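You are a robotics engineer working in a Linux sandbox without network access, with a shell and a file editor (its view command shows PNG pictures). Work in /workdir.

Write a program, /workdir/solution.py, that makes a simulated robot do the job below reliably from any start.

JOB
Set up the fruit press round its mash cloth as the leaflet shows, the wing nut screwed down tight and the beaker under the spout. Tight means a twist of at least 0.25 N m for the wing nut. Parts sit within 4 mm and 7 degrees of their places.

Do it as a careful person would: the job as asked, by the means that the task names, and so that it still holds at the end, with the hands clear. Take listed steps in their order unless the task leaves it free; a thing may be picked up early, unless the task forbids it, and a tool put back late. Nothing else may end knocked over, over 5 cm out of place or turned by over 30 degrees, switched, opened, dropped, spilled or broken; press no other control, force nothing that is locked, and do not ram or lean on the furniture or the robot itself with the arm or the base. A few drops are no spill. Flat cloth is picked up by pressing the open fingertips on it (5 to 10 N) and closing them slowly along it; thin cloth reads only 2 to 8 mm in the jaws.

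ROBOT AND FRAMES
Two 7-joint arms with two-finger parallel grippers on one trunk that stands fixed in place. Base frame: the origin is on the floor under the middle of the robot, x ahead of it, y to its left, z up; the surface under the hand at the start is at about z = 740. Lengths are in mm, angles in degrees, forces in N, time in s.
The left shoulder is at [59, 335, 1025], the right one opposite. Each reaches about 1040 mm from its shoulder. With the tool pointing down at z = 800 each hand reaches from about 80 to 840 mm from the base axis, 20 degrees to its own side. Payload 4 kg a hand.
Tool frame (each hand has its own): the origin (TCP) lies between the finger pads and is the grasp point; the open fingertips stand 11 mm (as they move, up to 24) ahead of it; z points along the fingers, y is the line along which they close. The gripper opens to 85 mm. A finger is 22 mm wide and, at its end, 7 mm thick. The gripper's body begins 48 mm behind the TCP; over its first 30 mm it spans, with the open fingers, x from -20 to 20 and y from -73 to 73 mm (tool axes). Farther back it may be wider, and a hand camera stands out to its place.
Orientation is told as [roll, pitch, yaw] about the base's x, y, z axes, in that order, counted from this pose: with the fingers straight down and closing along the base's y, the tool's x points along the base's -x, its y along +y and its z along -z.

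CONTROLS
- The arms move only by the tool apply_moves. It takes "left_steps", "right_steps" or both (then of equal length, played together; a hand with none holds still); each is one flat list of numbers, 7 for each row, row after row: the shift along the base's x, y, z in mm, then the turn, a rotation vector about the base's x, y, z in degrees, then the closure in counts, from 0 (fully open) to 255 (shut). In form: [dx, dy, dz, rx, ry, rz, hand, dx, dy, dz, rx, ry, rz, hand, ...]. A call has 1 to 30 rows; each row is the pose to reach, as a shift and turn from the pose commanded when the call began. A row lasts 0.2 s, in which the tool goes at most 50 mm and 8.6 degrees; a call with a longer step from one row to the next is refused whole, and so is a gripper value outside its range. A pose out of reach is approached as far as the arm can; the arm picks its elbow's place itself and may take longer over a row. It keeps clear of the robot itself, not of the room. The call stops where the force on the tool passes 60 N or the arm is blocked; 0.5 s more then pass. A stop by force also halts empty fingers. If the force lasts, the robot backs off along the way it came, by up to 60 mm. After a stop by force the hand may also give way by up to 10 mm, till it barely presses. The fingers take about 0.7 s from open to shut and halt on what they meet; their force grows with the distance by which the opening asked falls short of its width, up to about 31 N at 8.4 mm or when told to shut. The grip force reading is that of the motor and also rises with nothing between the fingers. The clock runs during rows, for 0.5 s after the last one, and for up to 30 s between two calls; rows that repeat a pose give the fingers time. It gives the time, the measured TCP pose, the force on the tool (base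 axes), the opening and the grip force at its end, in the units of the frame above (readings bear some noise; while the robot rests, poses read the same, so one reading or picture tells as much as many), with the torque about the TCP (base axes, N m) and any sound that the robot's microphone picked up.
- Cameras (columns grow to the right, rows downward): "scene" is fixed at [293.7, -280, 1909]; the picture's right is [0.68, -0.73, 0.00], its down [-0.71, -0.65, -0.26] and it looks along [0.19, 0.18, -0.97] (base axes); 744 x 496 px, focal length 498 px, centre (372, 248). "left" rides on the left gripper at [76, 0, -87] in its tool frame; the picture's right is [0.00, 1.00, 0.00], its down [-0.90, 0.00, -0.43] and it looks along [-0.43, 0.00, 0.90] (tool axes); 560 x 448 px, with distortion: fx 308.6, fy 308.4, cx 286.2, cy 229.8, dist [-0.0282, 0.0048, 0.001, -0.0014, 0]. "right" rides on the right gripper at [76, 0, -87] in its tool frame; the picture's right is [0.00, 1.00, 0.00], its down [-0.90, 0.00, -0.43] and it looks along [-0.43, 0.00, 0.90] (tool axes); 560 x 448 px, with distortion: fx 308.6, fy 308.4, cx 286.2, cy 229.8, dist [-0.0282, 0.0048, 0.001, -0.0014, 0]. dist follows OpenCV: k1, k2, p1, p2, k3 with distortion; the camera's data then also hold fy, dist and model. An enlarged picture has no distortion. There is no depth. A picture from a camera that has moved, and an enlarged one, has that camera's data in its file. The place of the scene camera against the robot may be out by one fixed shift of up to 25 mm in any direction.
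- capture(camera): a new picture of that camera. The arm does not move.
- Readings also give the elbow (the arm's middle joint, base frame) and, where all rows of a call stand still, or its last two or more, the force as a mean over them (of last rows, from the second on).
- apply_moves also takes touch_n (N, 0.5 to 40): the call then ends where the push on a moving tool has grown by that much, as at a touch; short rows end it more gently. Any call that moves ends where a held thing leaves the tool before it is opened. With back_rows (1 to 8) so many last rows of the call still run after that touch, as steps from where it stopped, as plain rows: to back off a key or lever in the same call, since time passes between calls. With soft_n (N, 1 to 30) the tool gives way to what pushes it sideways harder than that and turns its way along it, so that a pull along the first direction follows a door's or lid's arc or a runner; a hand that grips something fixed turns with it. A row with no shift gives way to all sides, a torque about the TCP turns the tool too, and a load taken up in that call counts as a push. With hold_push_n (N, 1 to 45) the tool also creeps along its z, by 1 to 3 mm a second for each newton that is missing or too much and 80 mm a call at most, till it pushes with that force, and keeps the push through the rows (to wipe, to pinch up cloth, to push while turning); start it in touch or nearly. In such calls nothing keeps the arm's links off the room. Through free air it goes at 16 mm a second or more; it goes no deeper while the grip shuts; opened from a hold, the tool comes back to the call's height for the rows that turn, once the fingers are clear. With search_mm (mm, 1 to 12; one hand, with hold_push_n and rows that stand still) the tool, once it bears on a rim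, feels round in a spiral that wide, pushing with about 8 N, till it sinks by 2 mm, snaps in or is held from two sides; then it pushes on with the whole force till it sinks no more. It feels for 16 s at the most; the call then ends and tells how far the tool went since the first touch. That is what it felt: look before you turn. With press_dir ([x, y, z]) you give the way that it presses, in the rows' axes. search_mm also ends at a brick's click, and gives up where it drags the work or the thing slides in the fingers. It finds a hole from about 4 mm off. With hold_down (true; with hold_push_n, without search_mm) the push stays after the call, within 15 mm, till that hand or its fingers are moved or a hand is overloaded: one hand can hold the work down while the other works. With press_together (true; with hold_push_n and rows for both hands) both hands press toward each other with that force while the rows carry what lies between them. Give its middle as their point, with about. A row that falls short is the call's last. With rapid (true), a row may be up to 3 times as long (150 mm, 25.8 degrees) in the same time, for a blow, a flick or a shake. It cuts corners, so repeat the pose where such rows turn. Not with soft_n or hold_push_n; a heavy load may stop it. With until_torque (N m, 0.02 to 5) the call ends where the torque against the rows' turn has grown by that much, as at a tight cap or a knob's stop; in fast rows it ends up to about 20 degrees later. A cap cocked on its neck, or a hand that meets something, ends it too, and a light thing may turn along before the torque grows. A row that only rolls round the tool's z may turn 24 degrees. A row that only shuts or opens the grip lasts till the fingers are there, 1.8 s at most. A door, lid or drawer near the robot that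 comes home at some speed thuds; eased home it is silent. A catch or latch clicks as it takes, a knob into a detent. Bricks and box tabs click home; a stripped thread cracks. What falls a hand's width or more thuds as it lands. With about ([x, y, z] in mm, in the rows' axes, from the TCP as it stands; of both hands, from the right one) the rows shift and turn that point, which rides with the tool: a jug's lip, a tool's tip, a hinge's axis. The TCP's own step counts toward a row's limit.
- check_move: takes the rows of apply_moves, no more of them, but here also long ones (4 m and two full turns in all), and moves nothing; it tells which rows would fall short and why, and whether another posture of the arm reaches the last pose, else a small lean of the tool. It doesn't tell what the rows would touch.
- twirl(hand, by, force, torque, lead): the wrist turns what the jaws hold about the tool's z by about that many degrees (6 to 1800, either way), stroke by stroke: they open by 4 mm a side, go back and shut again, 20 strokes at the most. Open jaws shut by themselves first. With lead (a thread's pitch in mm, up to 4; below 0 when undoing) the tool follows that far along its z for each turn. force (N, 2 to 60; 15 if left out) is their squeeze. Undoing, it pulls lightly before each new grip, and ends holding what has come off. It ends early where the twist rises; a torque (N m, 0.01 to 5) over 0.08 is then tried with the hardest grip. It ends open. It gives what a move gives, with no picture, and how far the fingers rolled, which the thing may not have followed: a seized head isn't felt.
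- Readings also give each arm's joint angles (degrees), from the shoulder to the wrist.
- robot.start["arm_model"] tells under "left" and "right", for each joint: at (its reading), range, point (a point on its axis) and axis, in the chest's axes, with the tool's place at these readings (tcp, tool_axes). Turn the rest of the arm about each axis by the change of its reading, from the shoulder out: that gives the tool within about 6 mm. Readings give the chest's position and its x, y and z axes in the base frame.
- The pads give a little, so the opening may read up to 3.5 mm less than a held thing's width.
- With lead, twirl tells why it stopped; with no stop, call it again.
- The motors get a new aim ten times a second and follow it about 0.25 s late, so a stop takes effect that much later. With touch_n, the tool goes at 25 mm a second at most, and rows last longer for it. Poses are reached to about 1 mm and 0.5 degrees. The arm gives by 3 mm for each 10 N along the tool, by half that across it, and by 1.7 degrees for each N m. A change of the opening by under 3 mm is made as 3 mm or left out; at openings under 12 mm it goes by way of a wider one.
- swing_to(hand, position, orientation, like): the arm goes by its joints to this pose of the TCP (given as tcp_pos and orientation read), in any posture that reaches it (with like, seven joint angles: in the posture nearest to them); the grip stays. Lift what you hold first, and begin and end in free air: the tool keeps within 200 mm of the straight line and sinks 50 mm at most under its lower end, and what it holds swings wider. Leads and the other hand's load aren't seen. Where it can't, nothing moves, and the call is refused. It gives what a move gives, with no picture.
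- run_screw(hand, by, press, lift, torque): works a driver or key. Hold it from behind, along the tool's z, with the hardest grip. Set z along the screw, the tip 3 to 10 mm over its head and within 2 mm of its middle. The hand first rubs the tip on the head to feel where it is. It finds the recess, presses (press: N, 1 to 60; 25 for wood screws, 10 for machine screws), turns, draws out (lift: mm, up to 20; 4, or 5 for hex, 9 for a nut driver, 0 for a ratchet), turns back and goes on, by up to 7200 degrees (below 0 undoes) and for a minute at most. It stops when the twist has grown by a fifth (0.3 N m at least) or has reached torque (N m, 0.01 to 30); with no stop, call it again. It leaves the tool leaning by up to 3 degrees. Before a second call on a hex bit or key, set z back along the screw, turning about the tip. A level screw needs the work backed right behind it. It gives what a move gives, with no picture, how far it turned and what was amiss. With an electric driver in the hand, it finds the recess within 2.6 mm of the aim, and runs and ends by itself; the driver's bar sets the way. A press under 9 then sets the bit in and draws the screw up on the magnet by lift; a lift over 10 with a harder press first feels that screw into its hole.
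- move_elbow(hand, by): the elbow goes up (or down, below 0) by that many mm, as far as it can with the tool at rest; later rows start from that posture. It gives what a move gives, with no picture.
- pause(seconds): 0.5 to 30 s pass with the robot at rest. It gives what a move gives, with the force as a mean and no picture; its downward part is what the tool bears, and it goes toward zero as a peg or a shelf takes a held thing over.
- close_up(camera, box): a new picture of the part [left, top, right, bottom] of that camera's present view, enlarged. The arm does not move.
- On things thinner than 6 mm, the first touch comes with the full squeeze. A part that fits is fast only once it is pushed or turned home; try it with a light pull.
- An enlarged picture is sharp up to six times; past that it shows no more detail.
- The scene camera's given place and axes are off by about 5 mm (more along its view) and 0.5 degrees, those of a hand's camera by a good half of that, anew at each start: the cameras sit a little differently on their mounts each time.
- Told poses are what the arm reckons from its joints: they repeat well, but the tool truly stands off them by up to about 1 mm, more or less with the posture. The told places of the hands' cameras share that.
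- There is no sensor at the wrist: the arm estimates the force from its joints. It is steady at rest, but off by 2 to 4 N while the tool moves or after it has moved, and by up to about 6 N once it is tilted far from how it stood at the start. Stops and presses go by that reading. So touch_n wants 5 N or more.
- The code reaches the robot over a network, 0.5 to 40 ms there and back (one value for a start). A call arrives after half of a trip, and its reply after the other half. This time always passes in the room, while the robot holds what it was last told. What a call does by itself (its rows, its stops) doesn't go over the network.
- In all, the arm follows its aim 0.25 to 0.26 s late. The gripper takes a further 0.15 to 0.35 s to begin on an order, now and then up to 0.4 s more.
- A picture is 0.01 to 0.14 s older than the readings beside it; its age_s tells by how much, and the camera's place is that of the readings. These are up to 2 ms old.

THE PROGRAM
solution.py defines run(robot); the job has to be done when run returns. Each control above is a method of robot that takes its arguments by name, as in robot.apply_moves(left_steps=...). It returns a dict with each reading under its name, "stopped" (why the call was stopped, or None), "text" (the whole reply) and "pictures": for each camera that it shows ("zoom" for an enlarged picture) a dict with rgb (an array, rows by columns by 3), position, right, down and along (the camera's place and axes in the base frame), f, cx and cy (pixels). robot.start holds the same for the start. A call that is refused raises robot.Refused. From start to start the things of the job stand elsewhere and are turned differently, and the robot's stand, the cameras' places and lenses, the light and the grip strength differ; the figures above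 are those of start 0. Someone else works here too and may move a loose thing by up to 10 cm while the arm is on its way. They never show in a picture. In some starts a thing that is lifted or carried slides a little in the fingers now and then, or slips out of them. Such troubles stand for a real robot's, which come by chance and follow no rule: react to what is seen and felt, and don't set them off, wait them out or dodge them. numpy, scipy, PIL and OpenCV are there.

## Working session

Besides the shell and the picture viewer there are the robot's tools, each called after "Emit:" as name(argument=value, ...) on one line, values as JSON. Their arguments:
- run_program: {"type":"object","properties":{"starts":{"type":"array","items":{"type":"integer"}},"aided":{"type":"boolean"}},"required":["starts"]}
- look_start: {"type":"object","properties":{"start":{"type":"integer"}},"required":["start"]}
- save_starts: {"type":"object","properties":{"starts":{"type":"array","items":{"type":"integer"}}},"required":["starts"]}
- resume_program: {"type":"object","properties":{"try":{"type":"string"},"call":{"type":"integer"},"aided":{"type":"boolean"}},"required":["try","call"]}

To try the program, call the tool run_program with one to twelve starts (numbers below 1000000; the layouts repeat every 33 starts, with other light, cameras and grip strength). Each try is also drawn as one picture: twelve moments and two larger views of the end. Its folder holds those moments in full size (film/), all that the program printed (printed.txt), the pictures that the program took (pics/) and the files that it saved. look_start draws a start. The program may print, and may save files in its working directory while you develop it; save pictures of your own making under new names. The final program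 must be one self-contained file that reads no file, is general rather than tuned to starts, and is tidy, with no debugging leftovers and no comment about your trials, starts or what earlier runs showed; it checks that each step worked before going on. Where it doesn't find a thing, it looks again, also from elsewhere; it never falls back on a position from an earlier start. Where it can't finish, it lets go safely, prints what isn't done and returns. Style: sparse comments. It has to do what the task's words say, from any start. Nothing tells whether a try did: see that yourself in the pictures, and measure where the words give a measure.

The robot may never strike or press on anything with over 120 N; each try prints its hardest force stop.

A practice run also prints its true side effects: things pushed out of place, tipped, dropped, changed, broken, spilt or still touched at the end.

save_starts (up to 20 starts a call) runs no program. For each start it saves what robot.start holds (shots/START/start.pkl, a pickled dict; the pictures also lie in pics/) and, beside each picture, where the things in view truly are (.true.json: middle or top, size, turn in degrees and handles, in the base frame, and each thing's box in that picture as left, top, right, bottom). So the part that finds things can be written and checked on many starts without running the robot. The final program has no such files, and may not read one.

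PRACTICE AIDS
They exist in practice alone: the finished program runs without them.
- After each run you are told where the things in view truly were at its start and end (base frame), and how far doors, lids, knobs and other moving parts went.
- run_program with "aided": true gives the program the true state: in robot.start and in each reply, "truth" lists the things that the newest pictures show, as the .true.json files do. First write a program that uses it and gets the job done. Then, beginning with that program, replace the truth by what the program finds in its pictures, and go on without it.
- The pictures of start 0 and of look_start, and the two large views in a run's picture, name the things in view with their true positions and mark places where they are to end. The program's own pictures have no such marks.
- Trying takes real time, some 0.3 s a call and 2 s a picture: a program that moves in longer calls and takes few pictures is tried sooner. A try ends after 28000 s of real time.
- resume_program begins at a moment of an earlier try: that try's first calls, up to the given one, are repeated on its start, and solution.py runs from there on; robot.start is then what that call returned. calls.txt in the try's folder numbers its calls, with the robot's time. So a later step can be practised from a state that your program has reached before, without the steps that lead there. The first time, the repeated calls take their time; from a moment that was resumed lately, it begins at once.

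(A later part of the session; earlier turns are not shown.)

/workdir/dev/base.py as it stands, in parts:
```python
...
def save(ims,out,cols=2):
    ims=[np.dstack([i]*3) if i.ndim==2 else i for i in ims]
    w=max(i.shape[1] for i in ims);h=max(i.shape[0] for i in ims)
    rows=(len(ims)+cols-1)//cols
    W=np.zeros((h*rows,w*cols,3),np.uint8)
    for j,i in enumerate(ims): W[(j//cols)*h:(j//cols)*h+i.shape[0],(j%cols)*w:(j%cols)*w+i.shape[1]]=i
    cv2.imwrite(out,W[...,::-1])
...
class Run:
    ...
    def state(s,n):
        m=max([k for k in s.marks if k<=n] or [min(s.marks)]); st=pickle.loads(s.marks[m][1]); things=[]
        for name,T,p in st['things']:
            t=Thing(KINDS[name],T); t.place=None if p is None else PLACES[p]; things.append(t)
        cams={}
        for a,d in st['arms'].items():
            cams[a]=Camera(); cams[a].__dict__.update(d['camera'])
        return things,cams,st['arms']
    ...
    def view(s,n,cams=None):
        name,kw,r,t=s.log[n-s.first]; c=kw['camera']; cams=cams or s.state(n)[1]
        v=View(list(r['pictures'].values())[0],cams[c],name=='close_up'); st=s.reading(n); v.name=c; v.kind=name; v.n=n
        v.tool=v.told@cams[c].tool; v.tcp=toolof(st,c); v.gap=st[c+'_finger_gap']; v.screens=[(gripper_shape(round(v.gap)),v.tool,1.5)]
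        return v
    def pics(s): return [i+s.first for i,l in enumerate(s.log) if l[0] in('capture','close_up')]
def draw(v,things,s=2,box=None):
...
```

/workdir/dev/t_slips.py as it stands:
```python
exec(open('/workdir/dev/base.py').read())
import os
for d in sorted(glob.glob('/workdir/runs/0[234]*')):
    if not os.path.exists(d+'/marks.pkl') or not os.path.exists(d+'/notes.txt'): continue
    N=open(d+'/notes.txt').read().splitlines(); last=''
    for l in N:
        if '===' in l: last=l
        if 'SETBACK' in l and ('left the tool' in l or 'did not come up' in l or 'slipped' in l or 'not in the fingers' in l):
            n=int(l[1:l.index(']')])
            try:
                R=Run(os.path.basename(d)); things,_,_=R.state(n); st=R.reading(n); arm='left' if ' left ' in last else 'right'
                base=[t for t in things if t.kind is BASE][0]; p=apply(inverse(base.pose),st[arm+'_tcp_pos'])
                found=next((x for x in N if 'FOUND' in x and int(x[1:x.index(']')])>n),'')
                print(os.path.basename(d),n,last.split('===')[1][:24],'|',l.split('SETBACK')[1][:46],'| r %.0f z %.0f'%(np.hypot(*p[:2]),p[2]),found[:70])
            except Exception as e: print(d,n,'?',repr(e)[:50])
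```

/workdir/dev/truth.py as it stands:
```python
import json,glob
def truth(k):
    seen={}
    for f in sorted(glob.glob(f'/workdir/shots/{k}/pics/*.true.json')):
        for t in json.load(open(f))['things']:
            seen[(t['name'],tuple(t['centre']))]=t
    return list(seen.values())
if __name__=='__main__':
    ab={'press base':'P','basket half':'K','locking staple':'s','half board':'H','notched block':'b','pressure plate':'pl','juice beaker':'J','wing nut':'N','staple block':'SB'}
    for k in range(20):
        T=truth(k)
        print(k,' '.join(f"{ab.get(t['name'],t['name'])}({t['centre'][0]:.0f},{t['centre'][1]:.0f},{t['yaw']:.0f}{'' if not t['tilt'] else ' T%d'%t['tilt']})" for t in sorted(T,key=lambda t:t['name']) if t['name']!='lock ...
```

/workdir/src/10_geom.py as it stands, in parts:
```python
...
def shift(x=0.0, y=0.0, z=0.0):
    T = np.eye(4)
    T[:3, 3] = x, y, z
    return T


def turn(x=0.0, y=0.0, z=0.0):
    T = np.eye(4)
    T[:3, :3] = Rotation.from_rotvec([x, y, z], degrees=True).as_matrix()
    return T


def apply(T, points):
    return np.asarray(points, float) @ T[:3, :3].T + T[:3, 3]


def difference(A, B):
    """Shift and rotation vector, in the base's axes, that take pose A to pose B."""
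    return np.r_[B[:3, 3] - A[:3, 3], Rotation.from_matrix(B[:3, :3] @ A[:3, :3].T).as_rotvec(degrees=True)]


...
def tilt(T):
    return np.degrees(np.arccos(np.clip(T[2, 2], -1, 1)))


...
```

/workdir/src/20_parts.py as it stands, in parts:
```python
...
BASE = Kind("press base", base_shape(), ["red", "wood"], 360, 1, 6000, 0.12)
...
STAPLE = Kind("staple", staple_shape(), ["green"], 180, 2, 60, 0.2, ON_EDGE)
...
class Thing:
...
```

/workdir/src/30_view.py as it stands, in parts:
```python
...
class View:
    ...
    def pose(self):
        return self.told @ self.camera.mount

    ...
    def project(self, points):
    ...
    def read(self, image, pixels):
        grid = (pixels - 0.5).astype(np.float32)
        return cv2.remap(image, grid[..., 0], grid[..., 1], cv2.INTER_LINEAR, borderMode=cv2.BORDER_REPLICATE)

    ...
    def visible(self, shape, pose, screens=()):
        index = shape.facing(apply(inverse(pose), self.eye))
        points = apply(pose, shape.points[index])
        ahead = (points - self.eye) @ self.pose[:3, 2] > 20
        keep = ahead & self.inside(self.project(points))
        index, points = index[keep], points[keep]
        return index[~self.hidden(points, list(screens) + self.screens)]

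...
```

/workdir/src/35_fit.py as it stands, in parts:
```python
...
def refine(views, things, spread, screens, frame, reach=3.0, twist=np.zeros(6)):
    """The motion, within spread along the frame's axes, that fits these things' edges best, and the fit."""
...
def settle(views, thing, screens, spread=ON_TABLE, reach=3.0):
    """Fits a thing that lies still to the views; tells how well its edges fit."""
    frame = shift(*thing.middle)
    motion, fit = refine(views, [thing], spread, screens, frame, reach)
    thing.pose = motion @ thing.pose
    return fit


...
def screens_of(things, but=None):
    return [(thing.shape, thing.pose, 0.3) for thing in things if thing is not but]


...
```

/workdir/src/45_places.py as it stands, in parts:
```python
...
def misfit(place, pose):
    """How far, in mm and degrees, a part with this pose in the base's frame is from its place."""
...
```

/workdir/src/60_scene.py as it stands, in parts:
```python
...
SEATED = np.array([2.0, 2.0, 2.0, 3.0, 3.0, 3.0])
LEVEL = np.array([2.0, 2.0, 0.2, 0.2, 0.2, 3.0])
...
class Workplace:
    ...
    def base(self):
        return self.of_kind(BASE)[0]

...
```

```bash
cd /workdir; for s in 0 3 7 10 15 20; do echo "## $s"; grep "SEEK\|FOUND\|SETBACK\|TEST\|staples\|SQUARE\|PUSH\|gone\|PRESS" runs/047_start$s/notes.txt | cut -c1-170 | head -40; done; python dev/t_slips.py
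```

```text
## 0
[149] TEST DROP staple at [ 96.35 -73.01 260.79]
[149] SETBACK test drop
[173] SEEK staple at [ 642.5  -208.76  741.35] in 6 views: [array([ 642.54, -207.99,  744.44]), array([ 609.72, -138.96,  878.13])]
[173] FOUND staple [ 644.7  -218.44  745.33] -169 t90
[173]   staples [-0.16]
[206] SETBACK the staple did not come up
[228] SEEK staple at [502.43 110.85 742.91] in 6 views: [array([502.44, 111.09, 742.26])]
[228] FOUND staple [505.63 121.61 742.89] 163 t90
[228]   staples [0.55]
[322] TEST DROP half board at [ 28.06   0.23 256.42]
[322] SETBACK test drop
[342] SEEK half board at [692.32 -99.   929.03] in 3 views: [array([ 715.31, -104.43,  858.31])]
[342] FOUND half board [ 693.07 -100.71  911.45] -102 t180
[342]   staples [-2.77 -0.39]
[342] SETBACK the half board could not be taken to its place from where it lay
[373] SETBACK the half board could not be taken to its place from where it lay
[403] SETBACK the half board could not be taken to its place from where it lay
## 3
[54] SETBACK the basket half is not where it was
[75] SEEK basket half at [806.33 243.5  804.37] in 3 views: [array([804.89, 247.03, 802.28])]
[75] FOUND basket half [806.53 232.93 785.96] -81 t0
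[75]   staples []
[112] TEST DROP staple at [  0.29 -83.44 217.1 ]
[112] SETBACK test drop
[136] SEEK staple at [598.53  62.6  750.  ] in 6 views: [array([598.67,  60.16, 755.01])]
[136] FOUND staple [593.04  70.43 756.77] -158 t90
[136]   staples []
[140] PUSH staple by [ -0. -68.   0.] lean 45 f [0.4 1.2 0.9]
[144] SETBACK the staple could not be taken to its place from where it lay
[185] SEEK staple at [596.07  31.88 750.  ] in 4 views: [array([599.78,  32.64, 754.92])]
[185] FOUND staple [596.11  46.64 762.95] 175 t85
[185] SETBACK the staple could not be taken to its place from where it lay
[215] SETBACK the staple could not be taken to its place from where it lay
## 7
[161] TEST DROP half board at [ 27.38  -0.72 255.89]
[161] SETBACK test drop
[183] SEEK half board at [631.49  39.78 934.98] in 3 views: [array([605.03,  39.22, 951.78]), array([685.42, -15.18, 750.  ])]
[191] SEEK half board at [682.07 138.4  750.  ] in 3 views: []
[199] SEEK half board at [718.22 -32.05 750.  ] in 3 views: []
[224] SEEK half board at [616.41  37.46 927.24] in 3 views: [array([606.35,  42.66, 957.03])]
[232] SEEK half board at [747.89 -12.86 750.  ] in 3 views: []
[239] SEEK half board at [714.44 137.56 750.  ] in 3 views: [array([694.19, 139.67, 919.2 ])]
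[263] SEEK half board at [647.22  27.63 914.77] in 3 views: [array([609.7 ,  36.15, 948.16]), array([685.36, -12.54, 750.  ])]
[271] SEEK half board at [659.71 115.5  813.43] in 3 views: [array([680.85, 179.67, 996.21]), array([658.88,  58.54, 934.82])]
[278] SEEK half board at [776.49   7.17 750.  ] in 3 views: []
[278]   staples [ 0.65 -1.23]
[278] SETBACK no half board is in sight
[301] SEEK half board at [628.93  31.25 935.88] in 3 views: [array([603.73,  38.82, 949.07]), array([683.28,  -6.86, 750.  ])]
[309] SEEK half board at [682.23 137.87 750.  ] in 2 views: []
[318] SEEK half board at [566.28 132.09 750.  ] in 3 views: [array([628.83, 135.99, 955.45])]
[342] SEEK half board at [646.51  28.81 917.01] in 3 views: [array([609.72,  36.04, 948.72]), array([685.74, -13.14, 750.  ])]
[350] SEEK half board at [653.45 138.78 750.  ] in 3 views: []
[356] SEEK half board at [778.67   9.86 750.  ] in 3 views: []
[381] SEEK half board at [635.58  13.56 750.  ] in 3 views: []
[389] SEEK half board at [590.66 163.91 750.  ] in 3 views: [array([678.65, 160.  , 750.  ])]
[398] SEEK half board at [ 821.27 -702.5   750.  ] in 3 views: []
[398] SETBACK no half board is in sight
[421] SEEK half board at [629.8   39.72 936.29] in 3 views: [array([604.64,  39.7 , 952.04]), array([686.39, -14.43, 750.  ])]
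[428] SEEK half board at [678.82 139.07 750.  ] in 3 views: []
[436] SEEK half board at [564.63 132.66 750.  ] in 3 views: [array([627.23, 136.93, 956.1 ])]
[460] SEEK half board at [646.99  28.94 916.68] in 3 views: [array([609.62,  36.03, 947.7 ]), array([684.74, -12.99, 750.  ])]
[467] SEEK half board at [661.48 115.07 812.44] in 3 views: [array([639.78,  49.19, 854.3 ]), array([703.84, 122.63, 929.14])]
[473] SEEK half board at [779.34  10.43 750.  ] in 3 views: []
[496] SEEK half board at [629.52  18.14 754.48] in 3 views: [array([631.01,  76.07, 750.  ])]
[503] SEEK half board at [595.55 157.81 765.87] in 3 views: [array([629.53, 100.63, 912.95])]
[512] SEEK half board at [ 822.01 -702.16  750.  ] in 3 views: []
[512] SETBACK no half board is in sight
## 10
[164] TEST DROP half board at [-44.09 -25.69 333.21]
[164] SETBACK test drop
[183] SEEK half board at [432.85 238.14 738.98] in 3 views: [array([437.98, 232.89, 743.09])]
[183] FOUND half board [443.4  224.54 756.17] -47 t140
[183]   staples [-0.15 -0.33]
[186] PUSH half board by [ 17.6  -65.68   0.  ] lean 15 f [1.8 0.9 3.4]
[189] SETBACK the half board could not be taken to its place from where it lay
[208] SEEK half board at [445.8  184.41 750.  ] in 3 views: [array([450.6 , 183.13, 743.6 ])]
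[208] FOUND half board [456.37 174.41 756.48] -49 t140
[227] PUSH half board by [ 58.89 -34.     0.  ] lean 15 f [-0.4  1.6  2.2]
[230] SETBACK the half board could not be taken to its place from where it lay
[249] SEEK half board at [491.06 153.9  750.  ] in 3 views: [array([493.97, 154.34, 743.11])]
[249] FOUND half board [500.03 143.   756.52] -56 t140
[268] PUSH half board by [-68.   0.   0.] lean 15 f [0.1 0.  2.7]
[271] SETBACK the half board could not be taken to its place from where it lay
## 15
[92] TEST DROP staple at [  39.71 -123.79  360.36]
[92] SETBACK test drop
[132] SEEK staple at [ 485.69 -355.27  735.29] in 6 views: [array([ 486.77, -356.85,  742.52])]
[132] FOUND staple [ 475.85 -357.32  743.02] 95 t90
[132]   staples []
[189] SETBACK the half board is not where it was
[207] SEEK half board at [428.35 328.03 732.44] in 3 views: [array([436.73, 329.76, 744.63])]
[207] FOUND half board [428.93 325.76 751.08] -167 t1
[207]   staples [-1.09]
[240] SETBACK the half board did not come up
[258] SEEK half board at [431.17 328.   729.78] in 3 views: [array([434.5 , 327.46, 745.57])]
[258] FOUND half board [426.68 323.41 752.69] -168 t0
[258]   staples [-0.02]
[317] TEST DROP half board at [   4.56 -128.37  248.12]
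[317] SETBACK test drop
[338] SEEK half board at [468.71 109.5  759.93] in 3 views: [array([470.29, 107.59, 750.  ])]
[338] FOUND half board [474.52  98.45 758.12] -142 t169
[338]   staples [-1.8   0.34]
[342] PUSH half board by [-17.6  -65.68   0.  ] lean 15 f [ 0.  -0.5  1.9]
[345] SETBACK the half board could not be taken to its place from where it lay
[365] SEEK half board at [450.07  64.01 750.  ] in 3 views: [array([447.27,  64.98, 759.61])]
[365] FOUND half board [454.24  57.52 759.13] -130 t168
[386] PUSH half board by [-48.08 -48.08   0.  ] lean 15 f [ 0.1 -0.6  2.8]
[389] SETBACK the half board could not be taken to its place from where it lay
[409] SEEK half board at [416.68  20.39 751.76] in 3 views: [array([417.07,  21.37, 762.43])]
[409] FOUND half board [416.24  15.96 752.31] -129 t149
[430] PUSH half board by [ 17.6  -65.68   0.  ] lean 15 f [-1.1 -0.4  2.7]
[433] SETBACK the half board could not be taken to its place from where it lay
## 20
[42] SETBACK the arm was stopped: stopped in row 4 (left hand): the held thing left the tool; the commanded pose is now the measured one
[53] gone: basket half [690.1  274.16 739.96]
[59] SEEK basket half at [602.07 321.59 776.68] in 3 views: [array([584.4 , 318.41, 784.01])]
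[59] FOUND basket half [577.49 326.89 770.67] 111 t90
[66] SEEK basket half at [677.45 259.81 788.97] in 3 views: [array([664.11, 257.05, 797.71])]
[66] FOUND basket half [673.86 247.67 785.94] -56 t0
[66]   staples []
[191] TEST DROP half board at [-81.34 -59.37 254.06]
[191] SETBACK test drop
[209] SEEK half board at [505.05 163.82 786.6 ] in 3 views: [array([512.29, 176.47, 750.22])]
[209] FOUND half board [515.3  164.1  752.87] -83 t180
[209]   staples []
[209] SETBACK the staple could not be taken to its place from where it lay
[241] SETBACK the staple could not be taken to its place from where it lay
[272] SETBACK the staple could not be taken to its place from where it lay
/workdir/runs/020_start0 284 ? FileNotFoundError(2, 'No such file or directory')
022_start16 340  wing nut right cost 0.2 |  the wing nut did not come up | r 5 z 315 
/workdir/runs/023_start16 357 ? FileNotFoundError(2, 'No such file or directory')
/workdir/runs/024_start1 43 ? FileNotFoundError(2, 'No such file or directory')
/workdir/runs/026_start6 167 ? FileNotFoundError(2, 'No such file or directory')
/workdir/runs/027_start10 425 ? FileNotFoundError(2, 'No such file or directory')
/workdir/runs/028_start19 203 ? FileNotFoundError(2, 'No such file or directory')
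/workdir/runs/028_start19 282 ? FileNotFoundError(2, 'No such file or directory')
031_start1 434  upper block right cost  |  the notched block did not come up | r 239 z 53 [453] FOUND notched block [520.53  11.04 751.96] -15 t0
031_start1 577  pressure plate right co |  the arm was stopped: stopped in row 23 (right | r 31 z 320 [599] FOUND pressure plate [ 766.37 -116.3   759.96] -35 t16
031_start1 692  wing nut right cost 0.9 |  the arm was stopped: stopped in row 9 (right  | r 188 z 174 [873] FOUND wing nut [ 761.74 -164.98  751.7 ] 50 t118
033_start34 73  basket half left cost 0 |  the arm was stopped: stopped in row 4 (left h | r 380 z 204 [92] FOUND basket half [640.41 433.21 785.9 ] -16 t0
033_start34 125  basket half left cost 1 |  the arm was stopped: stopped in row 14 (left  | r 175 z 363 [144] FOUND basket half [714.83 273.91 770.67] -155 t90
033_start34 152  detour basket half left |  the basket half did not come up | r 287 z 113 [172] FOUND basket half [722.38 264.65 770.73] 162 t90
033_start34 321  half board right cost 2 |  the arm was stopped: stopped in row 5 (right  | r 234 z 177 [340] FOUND half board [476.07 179.89 752.74] -120 t0
033_start34 391  lower block left cost 1 |  the notched block did not come up | r 310 z 78 [411] FOUND notched block [ 470.28 -196.51  747.  ] 94 t90
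033_start41 245  upper block left cost 1 |  the arm was stopped: stopped in row 8 (left h | r 318 z 197 [266] FOUND notched block [ 536.16 -255.8   747.03] -16 t90
033_start42 61  basket half left cost 0 |  the basket half did not come up | r 403 z 127 [83] FOUND basket half [756.88 449.51 786.06] 4 t0
033_start42 212  half board left cost 2. |  the arm was stopped: stopped in row 11 (left  | r 269 z 212 [230] FOUND half board [714.08 332.67 752.95] -118 t0
033_start42 337  upper block right cost  |  the notched block did not come up | r 245 z 78 [359] FOUND notched block [ 751.11 -222.98  746.99] 106 t90
033_start44 41  basket half left cost 0 |  the arm was stopped: stopped in row 6 (left h | r 425 z 273 [61] FOUND basket half [829.67 271.12 770.92] -7 t90
037_start40 279  pressure plate left cos |  the pressure plate did not come up | r 458 z 60 [299] FOUND pressure plate [ 472.13 -332.87  749.81] -137 t0
043_start45 64  basket half left cost 0 |  the arm was stopped: stopped in row 9 (left h | r 432 z 300 [82] FOUND basket half [676.42 433.02 785.89] -164 t0
043_start48 203  lower block right cost  |  the notched block did not come up | r 303 z 59 [222] FOUND notched block [ 557.39 -186.61  750.18] 105 t0
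043_start52 157  half board left cost 1. |  the arm was stopped: stopped in row 16 (left  | r 130 z 346 [175] FOUND half board [531.47 171.92 752.89] 90 t0
043_start52 246  upper block left cost 1 |  the notched block did not come up | r 218 z 61 [267] FOUND notched block [ 474.36 -154.12  750.13] -172 t0
043_start52 295  upper block right cost  |  the notched block did not come up | r 241 z 59 [316] FOUND notched block [ 735.46 -119.55  750.01] 78 t0
043_start57 156  detour half board left  |  the half board did not come up | r 366 z 64 [174] FOUND half board [470.75 384.99 752.88] -76 t0
043_start57 282  upper block left cost 4 |  the arm was stopped: stopped in row 11 (left  | r 145 z 204 [302] FOUND notched block [729.82 124.24 749.95] -100 t0
044_start104 60  basket half left cost 1 |  the basket half did not come up | r 194 z 147 [79] FOUND basket half [683.42 118.06 775.55] -126 t90
044_start104 259  lower block left cost 0 |  the arm was stopped: stopped in row 6 (left h | r 244 z 219 [280] FOUND notched block [ 428.91 -177.62  747.04] 69 t90
044_start104 329  lower block right cost  |  the arm was stopped: stopped in row 17 (right | r 108 z 218 [431] FOUND notched block [ 642.27 -155.26  799.68] 131 t78
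044_start105 239  upper block right cost  |  the arm was stopped: stopped in row 8 (right  | r 287 z 202 [259] FOUND notched block [ 633.43 -330.43  749.92] 140 t0
047_start0 206  detour staple left cost |  the staple did not come up | r 252 z 47 [228] FOUND staple [505.63 121.61 742.89] 163 t90
047_start15 240  half board left cost 1. |  the half board did not come up | r 322 z 65 [258] FOUND half board [426.68 323.41 752.69] -168 t0
047_start20 42  basket half left cost 0 |  the arm was stopped: stopped in row 4 (left h | r 333 z 224 [59] FOUND basket half [577.49 326.89 770.67] 111 t90
```

```bash
cd /workdir; cat dev/ends.py; python dev/ends.py runs/047_start*
```

```text
import sys,glob,cv2,numpy as np
rows=[]
for r in sys.argv[1:]:
    fs=sorted(glob.glob(f'/workdir/{r}/pics/*.png'),key=lambda f:int(f.split('/')[-1].split('_')[0]))
    fs=[f for f in fs if 'zoom' not in f and 'scene' not in f]
    pick=[fs[-9],fs[-5],fs[-1]]
    ims=[cv2.resize(cv2.imread(f),(420,336)) for f in pick]
    for im,f in zip(ims,pick): cv2.putText(im,r[5:]+' '+f.split('/')[-1],(4,16),0,0.5,(0,255,255),1)
    rows.append(np.hstack(ims))
cv2.imwrite('/tmp/ends.png',np.vstack(rows))
```

```bash
cd /workdir; sed -n '/^\[191\]/,/^\[215\]/p' runs/047_start20/notes.txt | grep -v " go \|on wood" | cut -c1-170 | head -60; grep VERIFY runs/047_start20/notes.txt; ls runs/047_start20 | grep "sk_19\|sk_20"
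```

```text
[191] TEST DROP half board at [-81.34 -59.37 254.06]
[191] SETBACK test drop
[191] MARK recover
[198]   assembly [-0.7   0.06  1.   -0.05  0.06  0.03] e0.60
[198] VERIFY staple 4.6 mm 1.6 deg e0.44/0.54
[198]   colours 0.64 2.61
[198] VERIFY staple 3.4 mm 1.9 deg e0.54/0.60
[198]   colours 0.74 3.00
[198] VERIFY staple 4.8 mm 2.2 deg e0.57/0.55
[198]   colours 0.63 2.61
[198] VERIFY staple 3.4 mm 2.0 deg e0.61/0.60
[198]   colours 0.74 3.00
[202]   still there? staple block e0.73 c0.96
[202]   still there? half board e0.66 c0.91
[202]   still there? notched block e0.75 c0.95
[202]   still there? notched block e0.75 c0.97
[202]   still there? notched block e0.64 c0.95
[202]   still there? beaker e0.78 c0.75
[202]   still there? wing nut e0.57 c0.76
[209] SEEK half board at [505.05 163.82 786.6 ] in 3 views: [array([512.29, 176.47, 750.22])]
[209]   half board [515. 164. 753.] -83 t180 e0.65 c0.97 n2.1
[209]   half board [515. 164. 753.] -83 t180 e0.65 c0.97 n2.1
[209]   half board [515. 163. 755.] -83 t163 e0.52 c0.96 n2.2
[209]   half board [515. 164. 767.] -83 t0 e0.45 c0.97 n2.1
[209]   half board [515. 169. 753.] -83 t180 e0.31 c0.81 n2.5
[209]   half board [515. 169. 767.] -83 t0 e0.21 c0.83 n2.5
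[209]   half board [507. 173. 767.] -79 t90 e0.19 c0.45 n2.5
[209]   half board [517. 169. 767.] 71 t90 e0.18 c0.51 n2.8
[209]   half board [515. 164. 753.] -83 t180 e0.65 c0.97 n2.1
[209]   half board [515. 164. 753.] -83 t180 e0.65 c0.97 n2.1
[209]   half board [515. 164. 753.] -83 t180 e0.65 c0.97 n2.1
[209]   half board [515. 164. 753.] -83 t180 e0.65 c0.97 n2.1
[209]   half board [515. 164. 753.] -83 t180 e0.65 c0.97 n2.1
[209] FOUND half board [515.3  164.1  752.87] -83 t180
[209]   staples []
[209] MARK step
[209] SETBACK the staple could not be taken to its place from where it lay
[209] MARK recover
[215] elbow 28 [-1.2, 12.9, -47.8, 107.6, 33.4, 32.3, -36.9] [ 0.19  0.23 -0.35  0.17 -0.13 -0.34] 517.5
[104] VERIFY basket half 0.5 mm 0.1 deg e0.74/0.67
[125] VERIFY basket half 0.9 mm 0.3 deg e0.72/0.63
[152] VERIFY staple 0.4 mm 0.6 deg e0.55/0.52
[178] VERIFY staple 0.1 mm 0.5 deg e0.55/0.53
[198] VERIFY staple 4.6 mm 1.6 deg e0.44/0.54
[198] VERIFY staple 3.4 mm 1.9 deg e0.54/0.60
[198] VERIFY staple 4.8 mm 2.2 deg e0.57/0.55
[198] VERIFY staple 3.4 mm 2.0 deg e0.61/0.60
[219] VERIFY basket half 2.7 mm 1.1 deg e0.64/0.67
[219] VERIFY basket half 1.8 mm 0.2 deg e0.61/0.62
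[219] VERIFY staple 4.9 mm 1.7 deg e0.53/0.52
[219] VERIFY staple 3.4 mm 2.0 deg e0.63/0.62
[249] VERIFY basket half 2.7 mm 1.1 deg e0.67/0.66
[249] VERIFY basket half 1.9 mm 0.2 deg e0.63/0.62
[249] VERIFY staple 4.6 mm 1.7 deg e0.55/0.55
[249] VERIFY staple 3.4 mm 1.9 deg e0.61/0.60
sk_198_verify0.jpg
sk_198_verify1.jpg
sk_198_verify2.jpg
sk_209_seek0.jpg
sk_209_seek1.jpg
sk_209_seek2.jpg
```

View /tmp/ends.png

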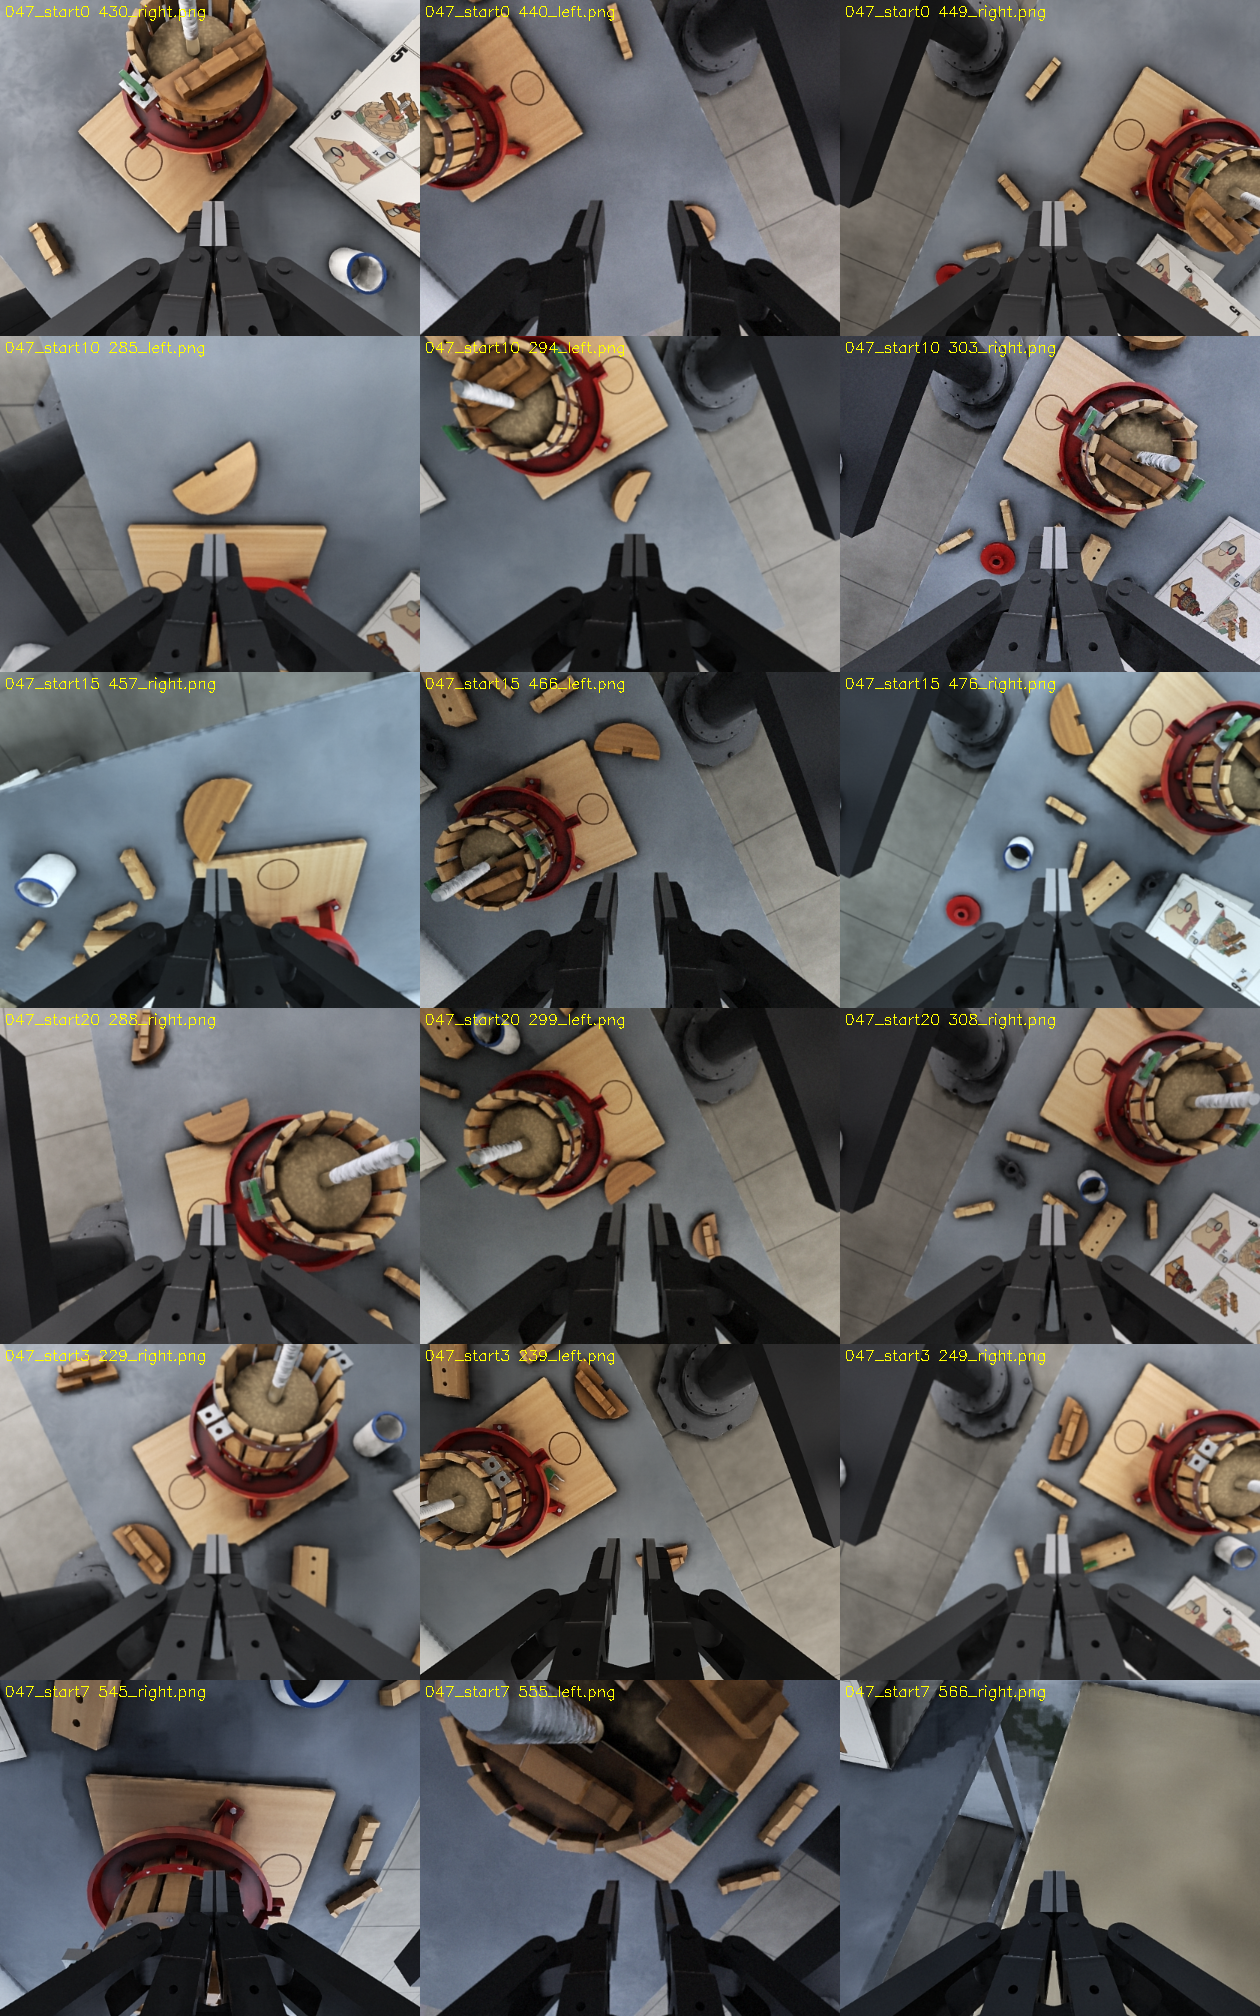

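```bash
cd /workdir; grep -v " go " runs/047_start20/notes.txt | grep -n "base fits\|left \[\|right \[\|press base\|assembly" | cut -c1-170 | head -50; python - <<'EOF'
import cv2,numpy as np
ims=[cv2.imread(f'/workdir/runs/047_start20/sk_198_verify{k}.jpg') for k in range(3)]
cv2.imwrite('/tmp/a.png',np.vstack([np.hstack(ims[:2]),np.hstack([ims[2],ims[2]*0])]))
EOF
```

```text
1:[18]   press base [552.  29. 863.] -90 t0 e0.49 c0.83 n2.6
2:[31] base fits [0.63 0.59 0.91 0.87 0.91 0.92 0.87 0.8  0.78 0.74 0.7  0.79 0.87 0.88]
29:[31] left [-0.69  0.2  -4.65  0.08 -0.06 -0.21]
30:[31] right [ 0.54 -1.33 -7.31  0.05  0.1   0.16]
31:[31] press base [579.5  29.7 739.5] -90.1 0.06
55:[49]   assembly [-0.35  0.11 -0.11  0.06  0.01  0.09] e0.78
128:[95]   assembly [ 1.    0.42  0.09  0.02 -0.02 -0.04] e0.89
130:[97]   assembly [-0.05 -0.5   0.1   0.01 -0.01  0.04] e0.85
132:[100]   assembly [ 0.02 -0.1   0.11  0.01 -0.02  0.  ] e0.91
137:[104]   assembly [ 0.07 -0.07  0.08  0.02 -0.02  0.09] e0.93
147:[116]   assembly [ 0.02  1.93 -0.03  0.03 -0.01 -0.21] e0.78
149:[118]   assembly [-0.16 -0.22 -0.1   0.03 -0.02 -0.01] e0.80
151:[121]   assembly [-0.16  0.11 -0.07  0.04 -0.04  0.05] e0.73
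156:[125]   assembly [ 0.45 -0.02 -0.07  0.03 -0.03  0.01] e0.75
166:[141]   assembly [-0.85 -2.28 -0.14 -0.05  0.01 -0.19] e0.81
168:[144]   assembly [-0.18  0.08 -0.   -0.05 -0.01  0.01] e0.81
171:[147]   assembly [-0.07 -0.16 -0.09 -0.06 -0.01 -0.01] e0.79
177:[152]   assembly [-0.02  0.04 -0.03 -0.05 -0.02  0.04] e0.78
187:[167]   assembly [ 0.14  0.5  -0.08 -0.01  0.   -0.08] e0.67
189:[170]   assembly [-0.39 -0.24  0.07  0.02 -0.02  0.03] e0.76
192:[173]   assembly [ 0.26 -0.13  0.13  0.03 -0.04 -0.05] e0.78
198:[178]   assembly [ 0.07  0.14 -0.24 -0.02  0.    0.09] e0.71
210:[198]   assembly [-0.7   0.06  1.   -0.05  0.06  0.03] e0.60
259:[219]   assembly [ 0.1   0.26  0.71 -0.04  0.05 -0.02] e0.65
290:[249]   assembly [-0.27 -0.43  0.3  -0.04  0.05  0.07] e0.67
```

View /tmp/a.png

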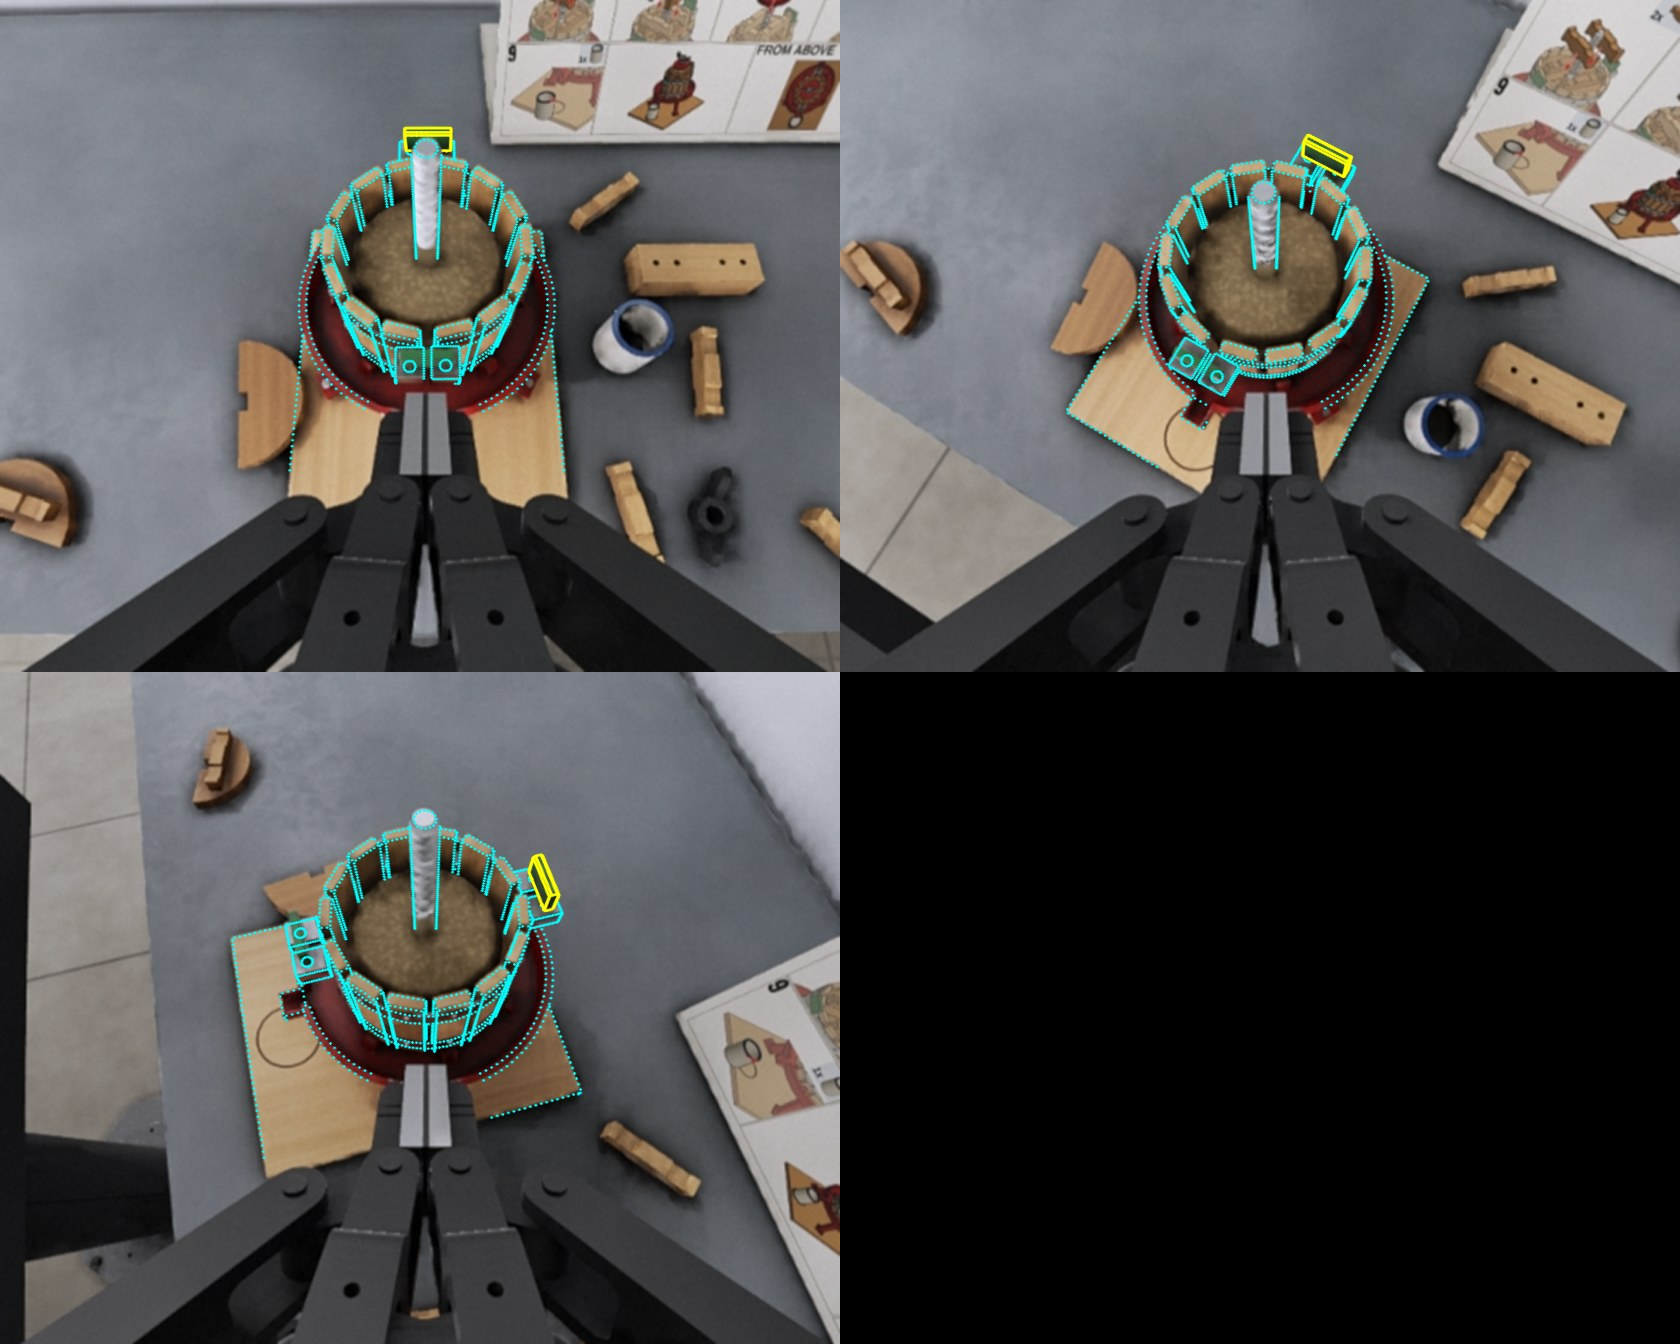

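```bash
cd /workdir; cat > /tmp/t3.py <<'EOF'
exec(open('/workdir/dev/base.py').read())
R=Run('047_start20')
things,cams,arms=R.state(191); held=[a['load'] for a in arms.values()]; things=[t for k,t in enumerate(things) if k not in held]
for t in things: print(t.kind.name,t.pose[:3,3],tilt(t.pose),t.place and apply(inverse(things[0].pose),t.pose[:3,3]))
P=R.pics()
def camfit(v,parts):
    cp=[Thing(t.kind,t.pose) for t in parts]
    m,f=refine([v],cp,np.array([4,4,10,.02,.02,.02]),[],shift(*parts[0].pose[:3,3])@turn(z=0),3)
    return difference(parts[0].pose,m@parts[0].pose)[:3],round(f,2)
for p in P:
    v=R.view(p,cams)
    if v.enlarged or p>200: continue
    th,_,_=R.state(p); A=[t for t in th if t.kind is BASE or t.place]
    if len(v.visible(BASE.shape,A[0].pose))<60: continue
    print(p,v.name,'dist %.0f'%np.linalg.norm(v.eye-A[0].pose[:3,3]),'f',v.focal,*camfit(v,A[:1]),*(camfit(v,A[1:]) if A[1:] else ()))
EOF
python /tmp/t3.py
```

```text
press base [579.25  29.37 739.46] 0.06314961737690133 None
leaflet [ 810.93 -252.12  739.99] 0.011955540365285691 None
staple block [ 642.21 -226.9   740.13] 0.005834507511992605 None
half board [409.86 378.75 740.07] 0.005098770885450166 None
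pressure plate [ 522.47 -457.85  740.05] 0.0011108950199433482 None
notched block [ 388.12 -315.4   740.08] 0.0023721086337559834 None
notched block [ 539.93 -222.88  740.11] 0.0030747055005878074 None
notched block [ 420.25 -138.43  740.1 ] 0.0019509658166014475 None
notched block [ 724.53 -153.32  739.96] 0.00333621761600639 None
beaker [ 567.45 -150.75  740.2 ] 0.004125564302521792 None
wing nut [ 418.35 -202.14  740.01] 0.0011044515019363434 None
staple [503.3   29.21 901.54] 0.046526586703927765 [  0.39 -76.12 162.  ]
staple [655.48  28.92 901.38] 0.06565061750409487 [  0.09  76.06 161.99]
basket half [578.66  29.36 817.5 ] 0.07600621501531837 [-0.02 -0.67 78.04]
basket half [579.26  28.82 817.52] 0.04980681556306068 [ 0.52 -0.07 78.06]
3 left dist 621 f [308.6 308.4] [-0.17  4.73 -0.64] 0.92
5 left dist 611 f [308.6 308.4] [0.95 9.1  7.16] 0.73
7 left dist 476 f [308.6 308.4] [0.5  0.42 0.73] 0.9
9 left dist 478 f [308.6 308.4] [ 1.13  0.35 -0.03] 0.87
12 right dist 666 f [308.6 308.4] [-0.38  1.7   0.93] 0.9
14 right dist 651 f [308.6 308.4] [0.6  0.68 2.49] 0.69
16 right dist 495 f [308.6 308.4] [-0.33 -0.84  0.95] 0.9
18 right dist 498 f [308.6 308.4] [-0.28 -1.29 -0.2 ] 0.88
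20 right dist 439 f [308.6 308.4] [-0.38 -1.13  0.  ] 0.85
22 right dist 446 f [308.6 308.4] [-0.4  -0.19 -0.46] 0.87
24 right dist 438 f [308.6 308.4] [-1.1  -0.78  0.02] 0.84
27 left dist 433 f [308.6 308.4] [ 1.91  1.71 -0.25] 0.8
29 left dist 440 f [308.6 308.4] [-0.13  0.41 -0.48] 0.86
31 left dist 436 f [308.6 308.4] [0.24 1.06 0.42] 0.88
45 left dist 434 f [308.6 308.4] [ 0.65 -0.32  0.33] 0.87
47 left dist 439 f [308.6 308.4] [-0.44  0.43 -0.42] 0.87
49 left dist 434 f [308.6 308.4] [-0.77  0.6  -0.54] 0.81
57 left dist 473 f [308.6 308.4] [ 0.5   0.09 -0.55] 0.63
59 left dist 538 f [308.6 308.4] [-0.47 -0.07 -2.05] 0.81
62 left dist 357 f [308.6 308.4] [-0.95  1.09  1.74] 0.96
64 left dist 465 f [308.6 308.4] [ 0.8   0.85 -0.38] 0.7
66 left dist 511 f [308.6 308.4] [ 0.48  0.87 -1.47] 0.74
78 left dist 541 f [308.6 308.4] [-1.76  1.59 -0.95] 0.64
80 left dist 532 f [308.6 308.4] [-0.02  0.11 -1.63] 0.45
95 left dist 481 f [308.6 308.4] [1.09 0.05 1.02] 0.75
97 left dist 356 f [308.6 308.4] [ 0.97 -0.26  0.41] 0.76
100 left dist 320 f [308.6 308.4] [ 0.   -0.05  0.29] 0.88
104 left dist 356 f [308.6 308.4] [-0.   -0.02  0.27] 0.91 [-0.08 -0.08  1.06] 0.76
116 left dist 402 f [308.6 308.4] [-0.07  2.16 -0.28] 0.64 [-0.07  1.71 -0.2 ] 0.56
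118 left dist 355 f [308.6 308.4] [-0.23  1.81 -0.48] 0.65 [-0.18  1.62 -0.27] 0.54
121 left dist 318 f [308.6 308.4] [-0.06 -0.03 -0.54] 0.65 [-0.06  0.32  0.33] 0.49
125 left dist 354 f [308.6 308.4] [ 0.01  0.   -0.46] 0.67 [-0.01  0.08  0.18] 0.54
140 right dist 410 f [308.6 308.4] [-0.9  -2.48 -0.29] 0.88 [-0.86 -2.36 -0.13] 0.64
143 right dist 348 f [308.6 308.4] [-0.92 -2.37 -0.01] 0.78 [-1.01 -2.17 -0.11] 0.55
146 right dist 321 f [308.6 308.4] [-0.56 -2.54  0.65] 0.56 [-1.16 -2.29 -0.18] 0.55
151 right dist 348 f [308.6 308.4] [ 0.   -0.11 -0.12] 0.78 [ 0.06  0.01 -0.13] 0.52
166 right dist 441 f [308.6 308.4] [-0.05  0.62 -0.31] 0.83 [-0.36  0.45 -2.07] 0.49
169 right dist 384 f [308.6 308.4] [-0.43  0.36  0.36] 0.93 [-1.43  0.05 -2.98] 0.36
172 right dist 356 f [308.6 308.4] [-0.01  0.28  0.29] 0.93 [-1.67  0.09 -3.67] 0.36
177 right dist 360 f [308.6 308.4] [-0.04  0.23 -0.67] 0.86 [ 0.01  0.07 -0.92] 0.48
187 right dist 310 f [308.6 308.4] [-1.72  2.25 -2.21] 0.94 [0. 0. 0.] 0.0
194 right dist 439 f [308.6 308.4] [ 0.49 -0.31  0.51] 0.7 [ 1.05 -0.3  -0.12] 0.5
196 right dist 444 f [308.6 308.4] [-0.26  0.24 -0.25] 0.73 [-0.06  0.15  0.12] 0.56
198 right dist 440 f [308.6 308.4] [-1.34  1.13  0.47] 0.71 [-0.97  1.19  0.08] 0.58
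200 right dist 418 f [308.6 308.4] [-0.2 -0.7  0.3] 0.78 [ 1.17 -0.86 -0.7 ] 0.55
```

```bash
cd /workdir; cat > /tmp/t4.py <<'EOF'
exec(open('/workdir/dev/base.py').read())
R=Run('047_start20')
things,cams,arms=R.state(191); held=[a['load'] for a in arms.values()]; things=[t for k,t in enumerate(things) if k not in held]
V=[R.view(p,cams) for p in (194,196,198)]; base=things[0]
ims=[]
for t in things:
    if t.kind is STAPLE:
        for spread in (LEVEL,SEATED):
            c=Thing(STAPLE,t.pose); f=settle(V,c,screens_of(things,t),spread,2.5)
            print(difference(t.pose,c.pose),round(f,2),misfit(t.place,inverse(base.pose)@c.pose))
        for v in V:
            q=v.project(t.middle); ims.append(draw(v,things[:1]+[x for x in things if x.place and x is not t]+[t],8,np.r_[q-32,q+32]))
save(ims,'/tmp/a.png',3)
EOF
python /tmp/t4.py
```

```text
[ 0.11 -0.17  0.11 -0.    0.02  0.62] 0.44 [0.57 1.26]
[-0.11 -1.31  4.26  0.02  0.37  0.8 ] 0.56 [4.59 1.49]
[-0.23 -0.29  0.08  0.    0.01  1.46] 0.55 [0.42 1.92]
[-1.87 -0.87  2.87 -1.64 -0.16 -1.32] 0.61 [3.54 1.86]
```

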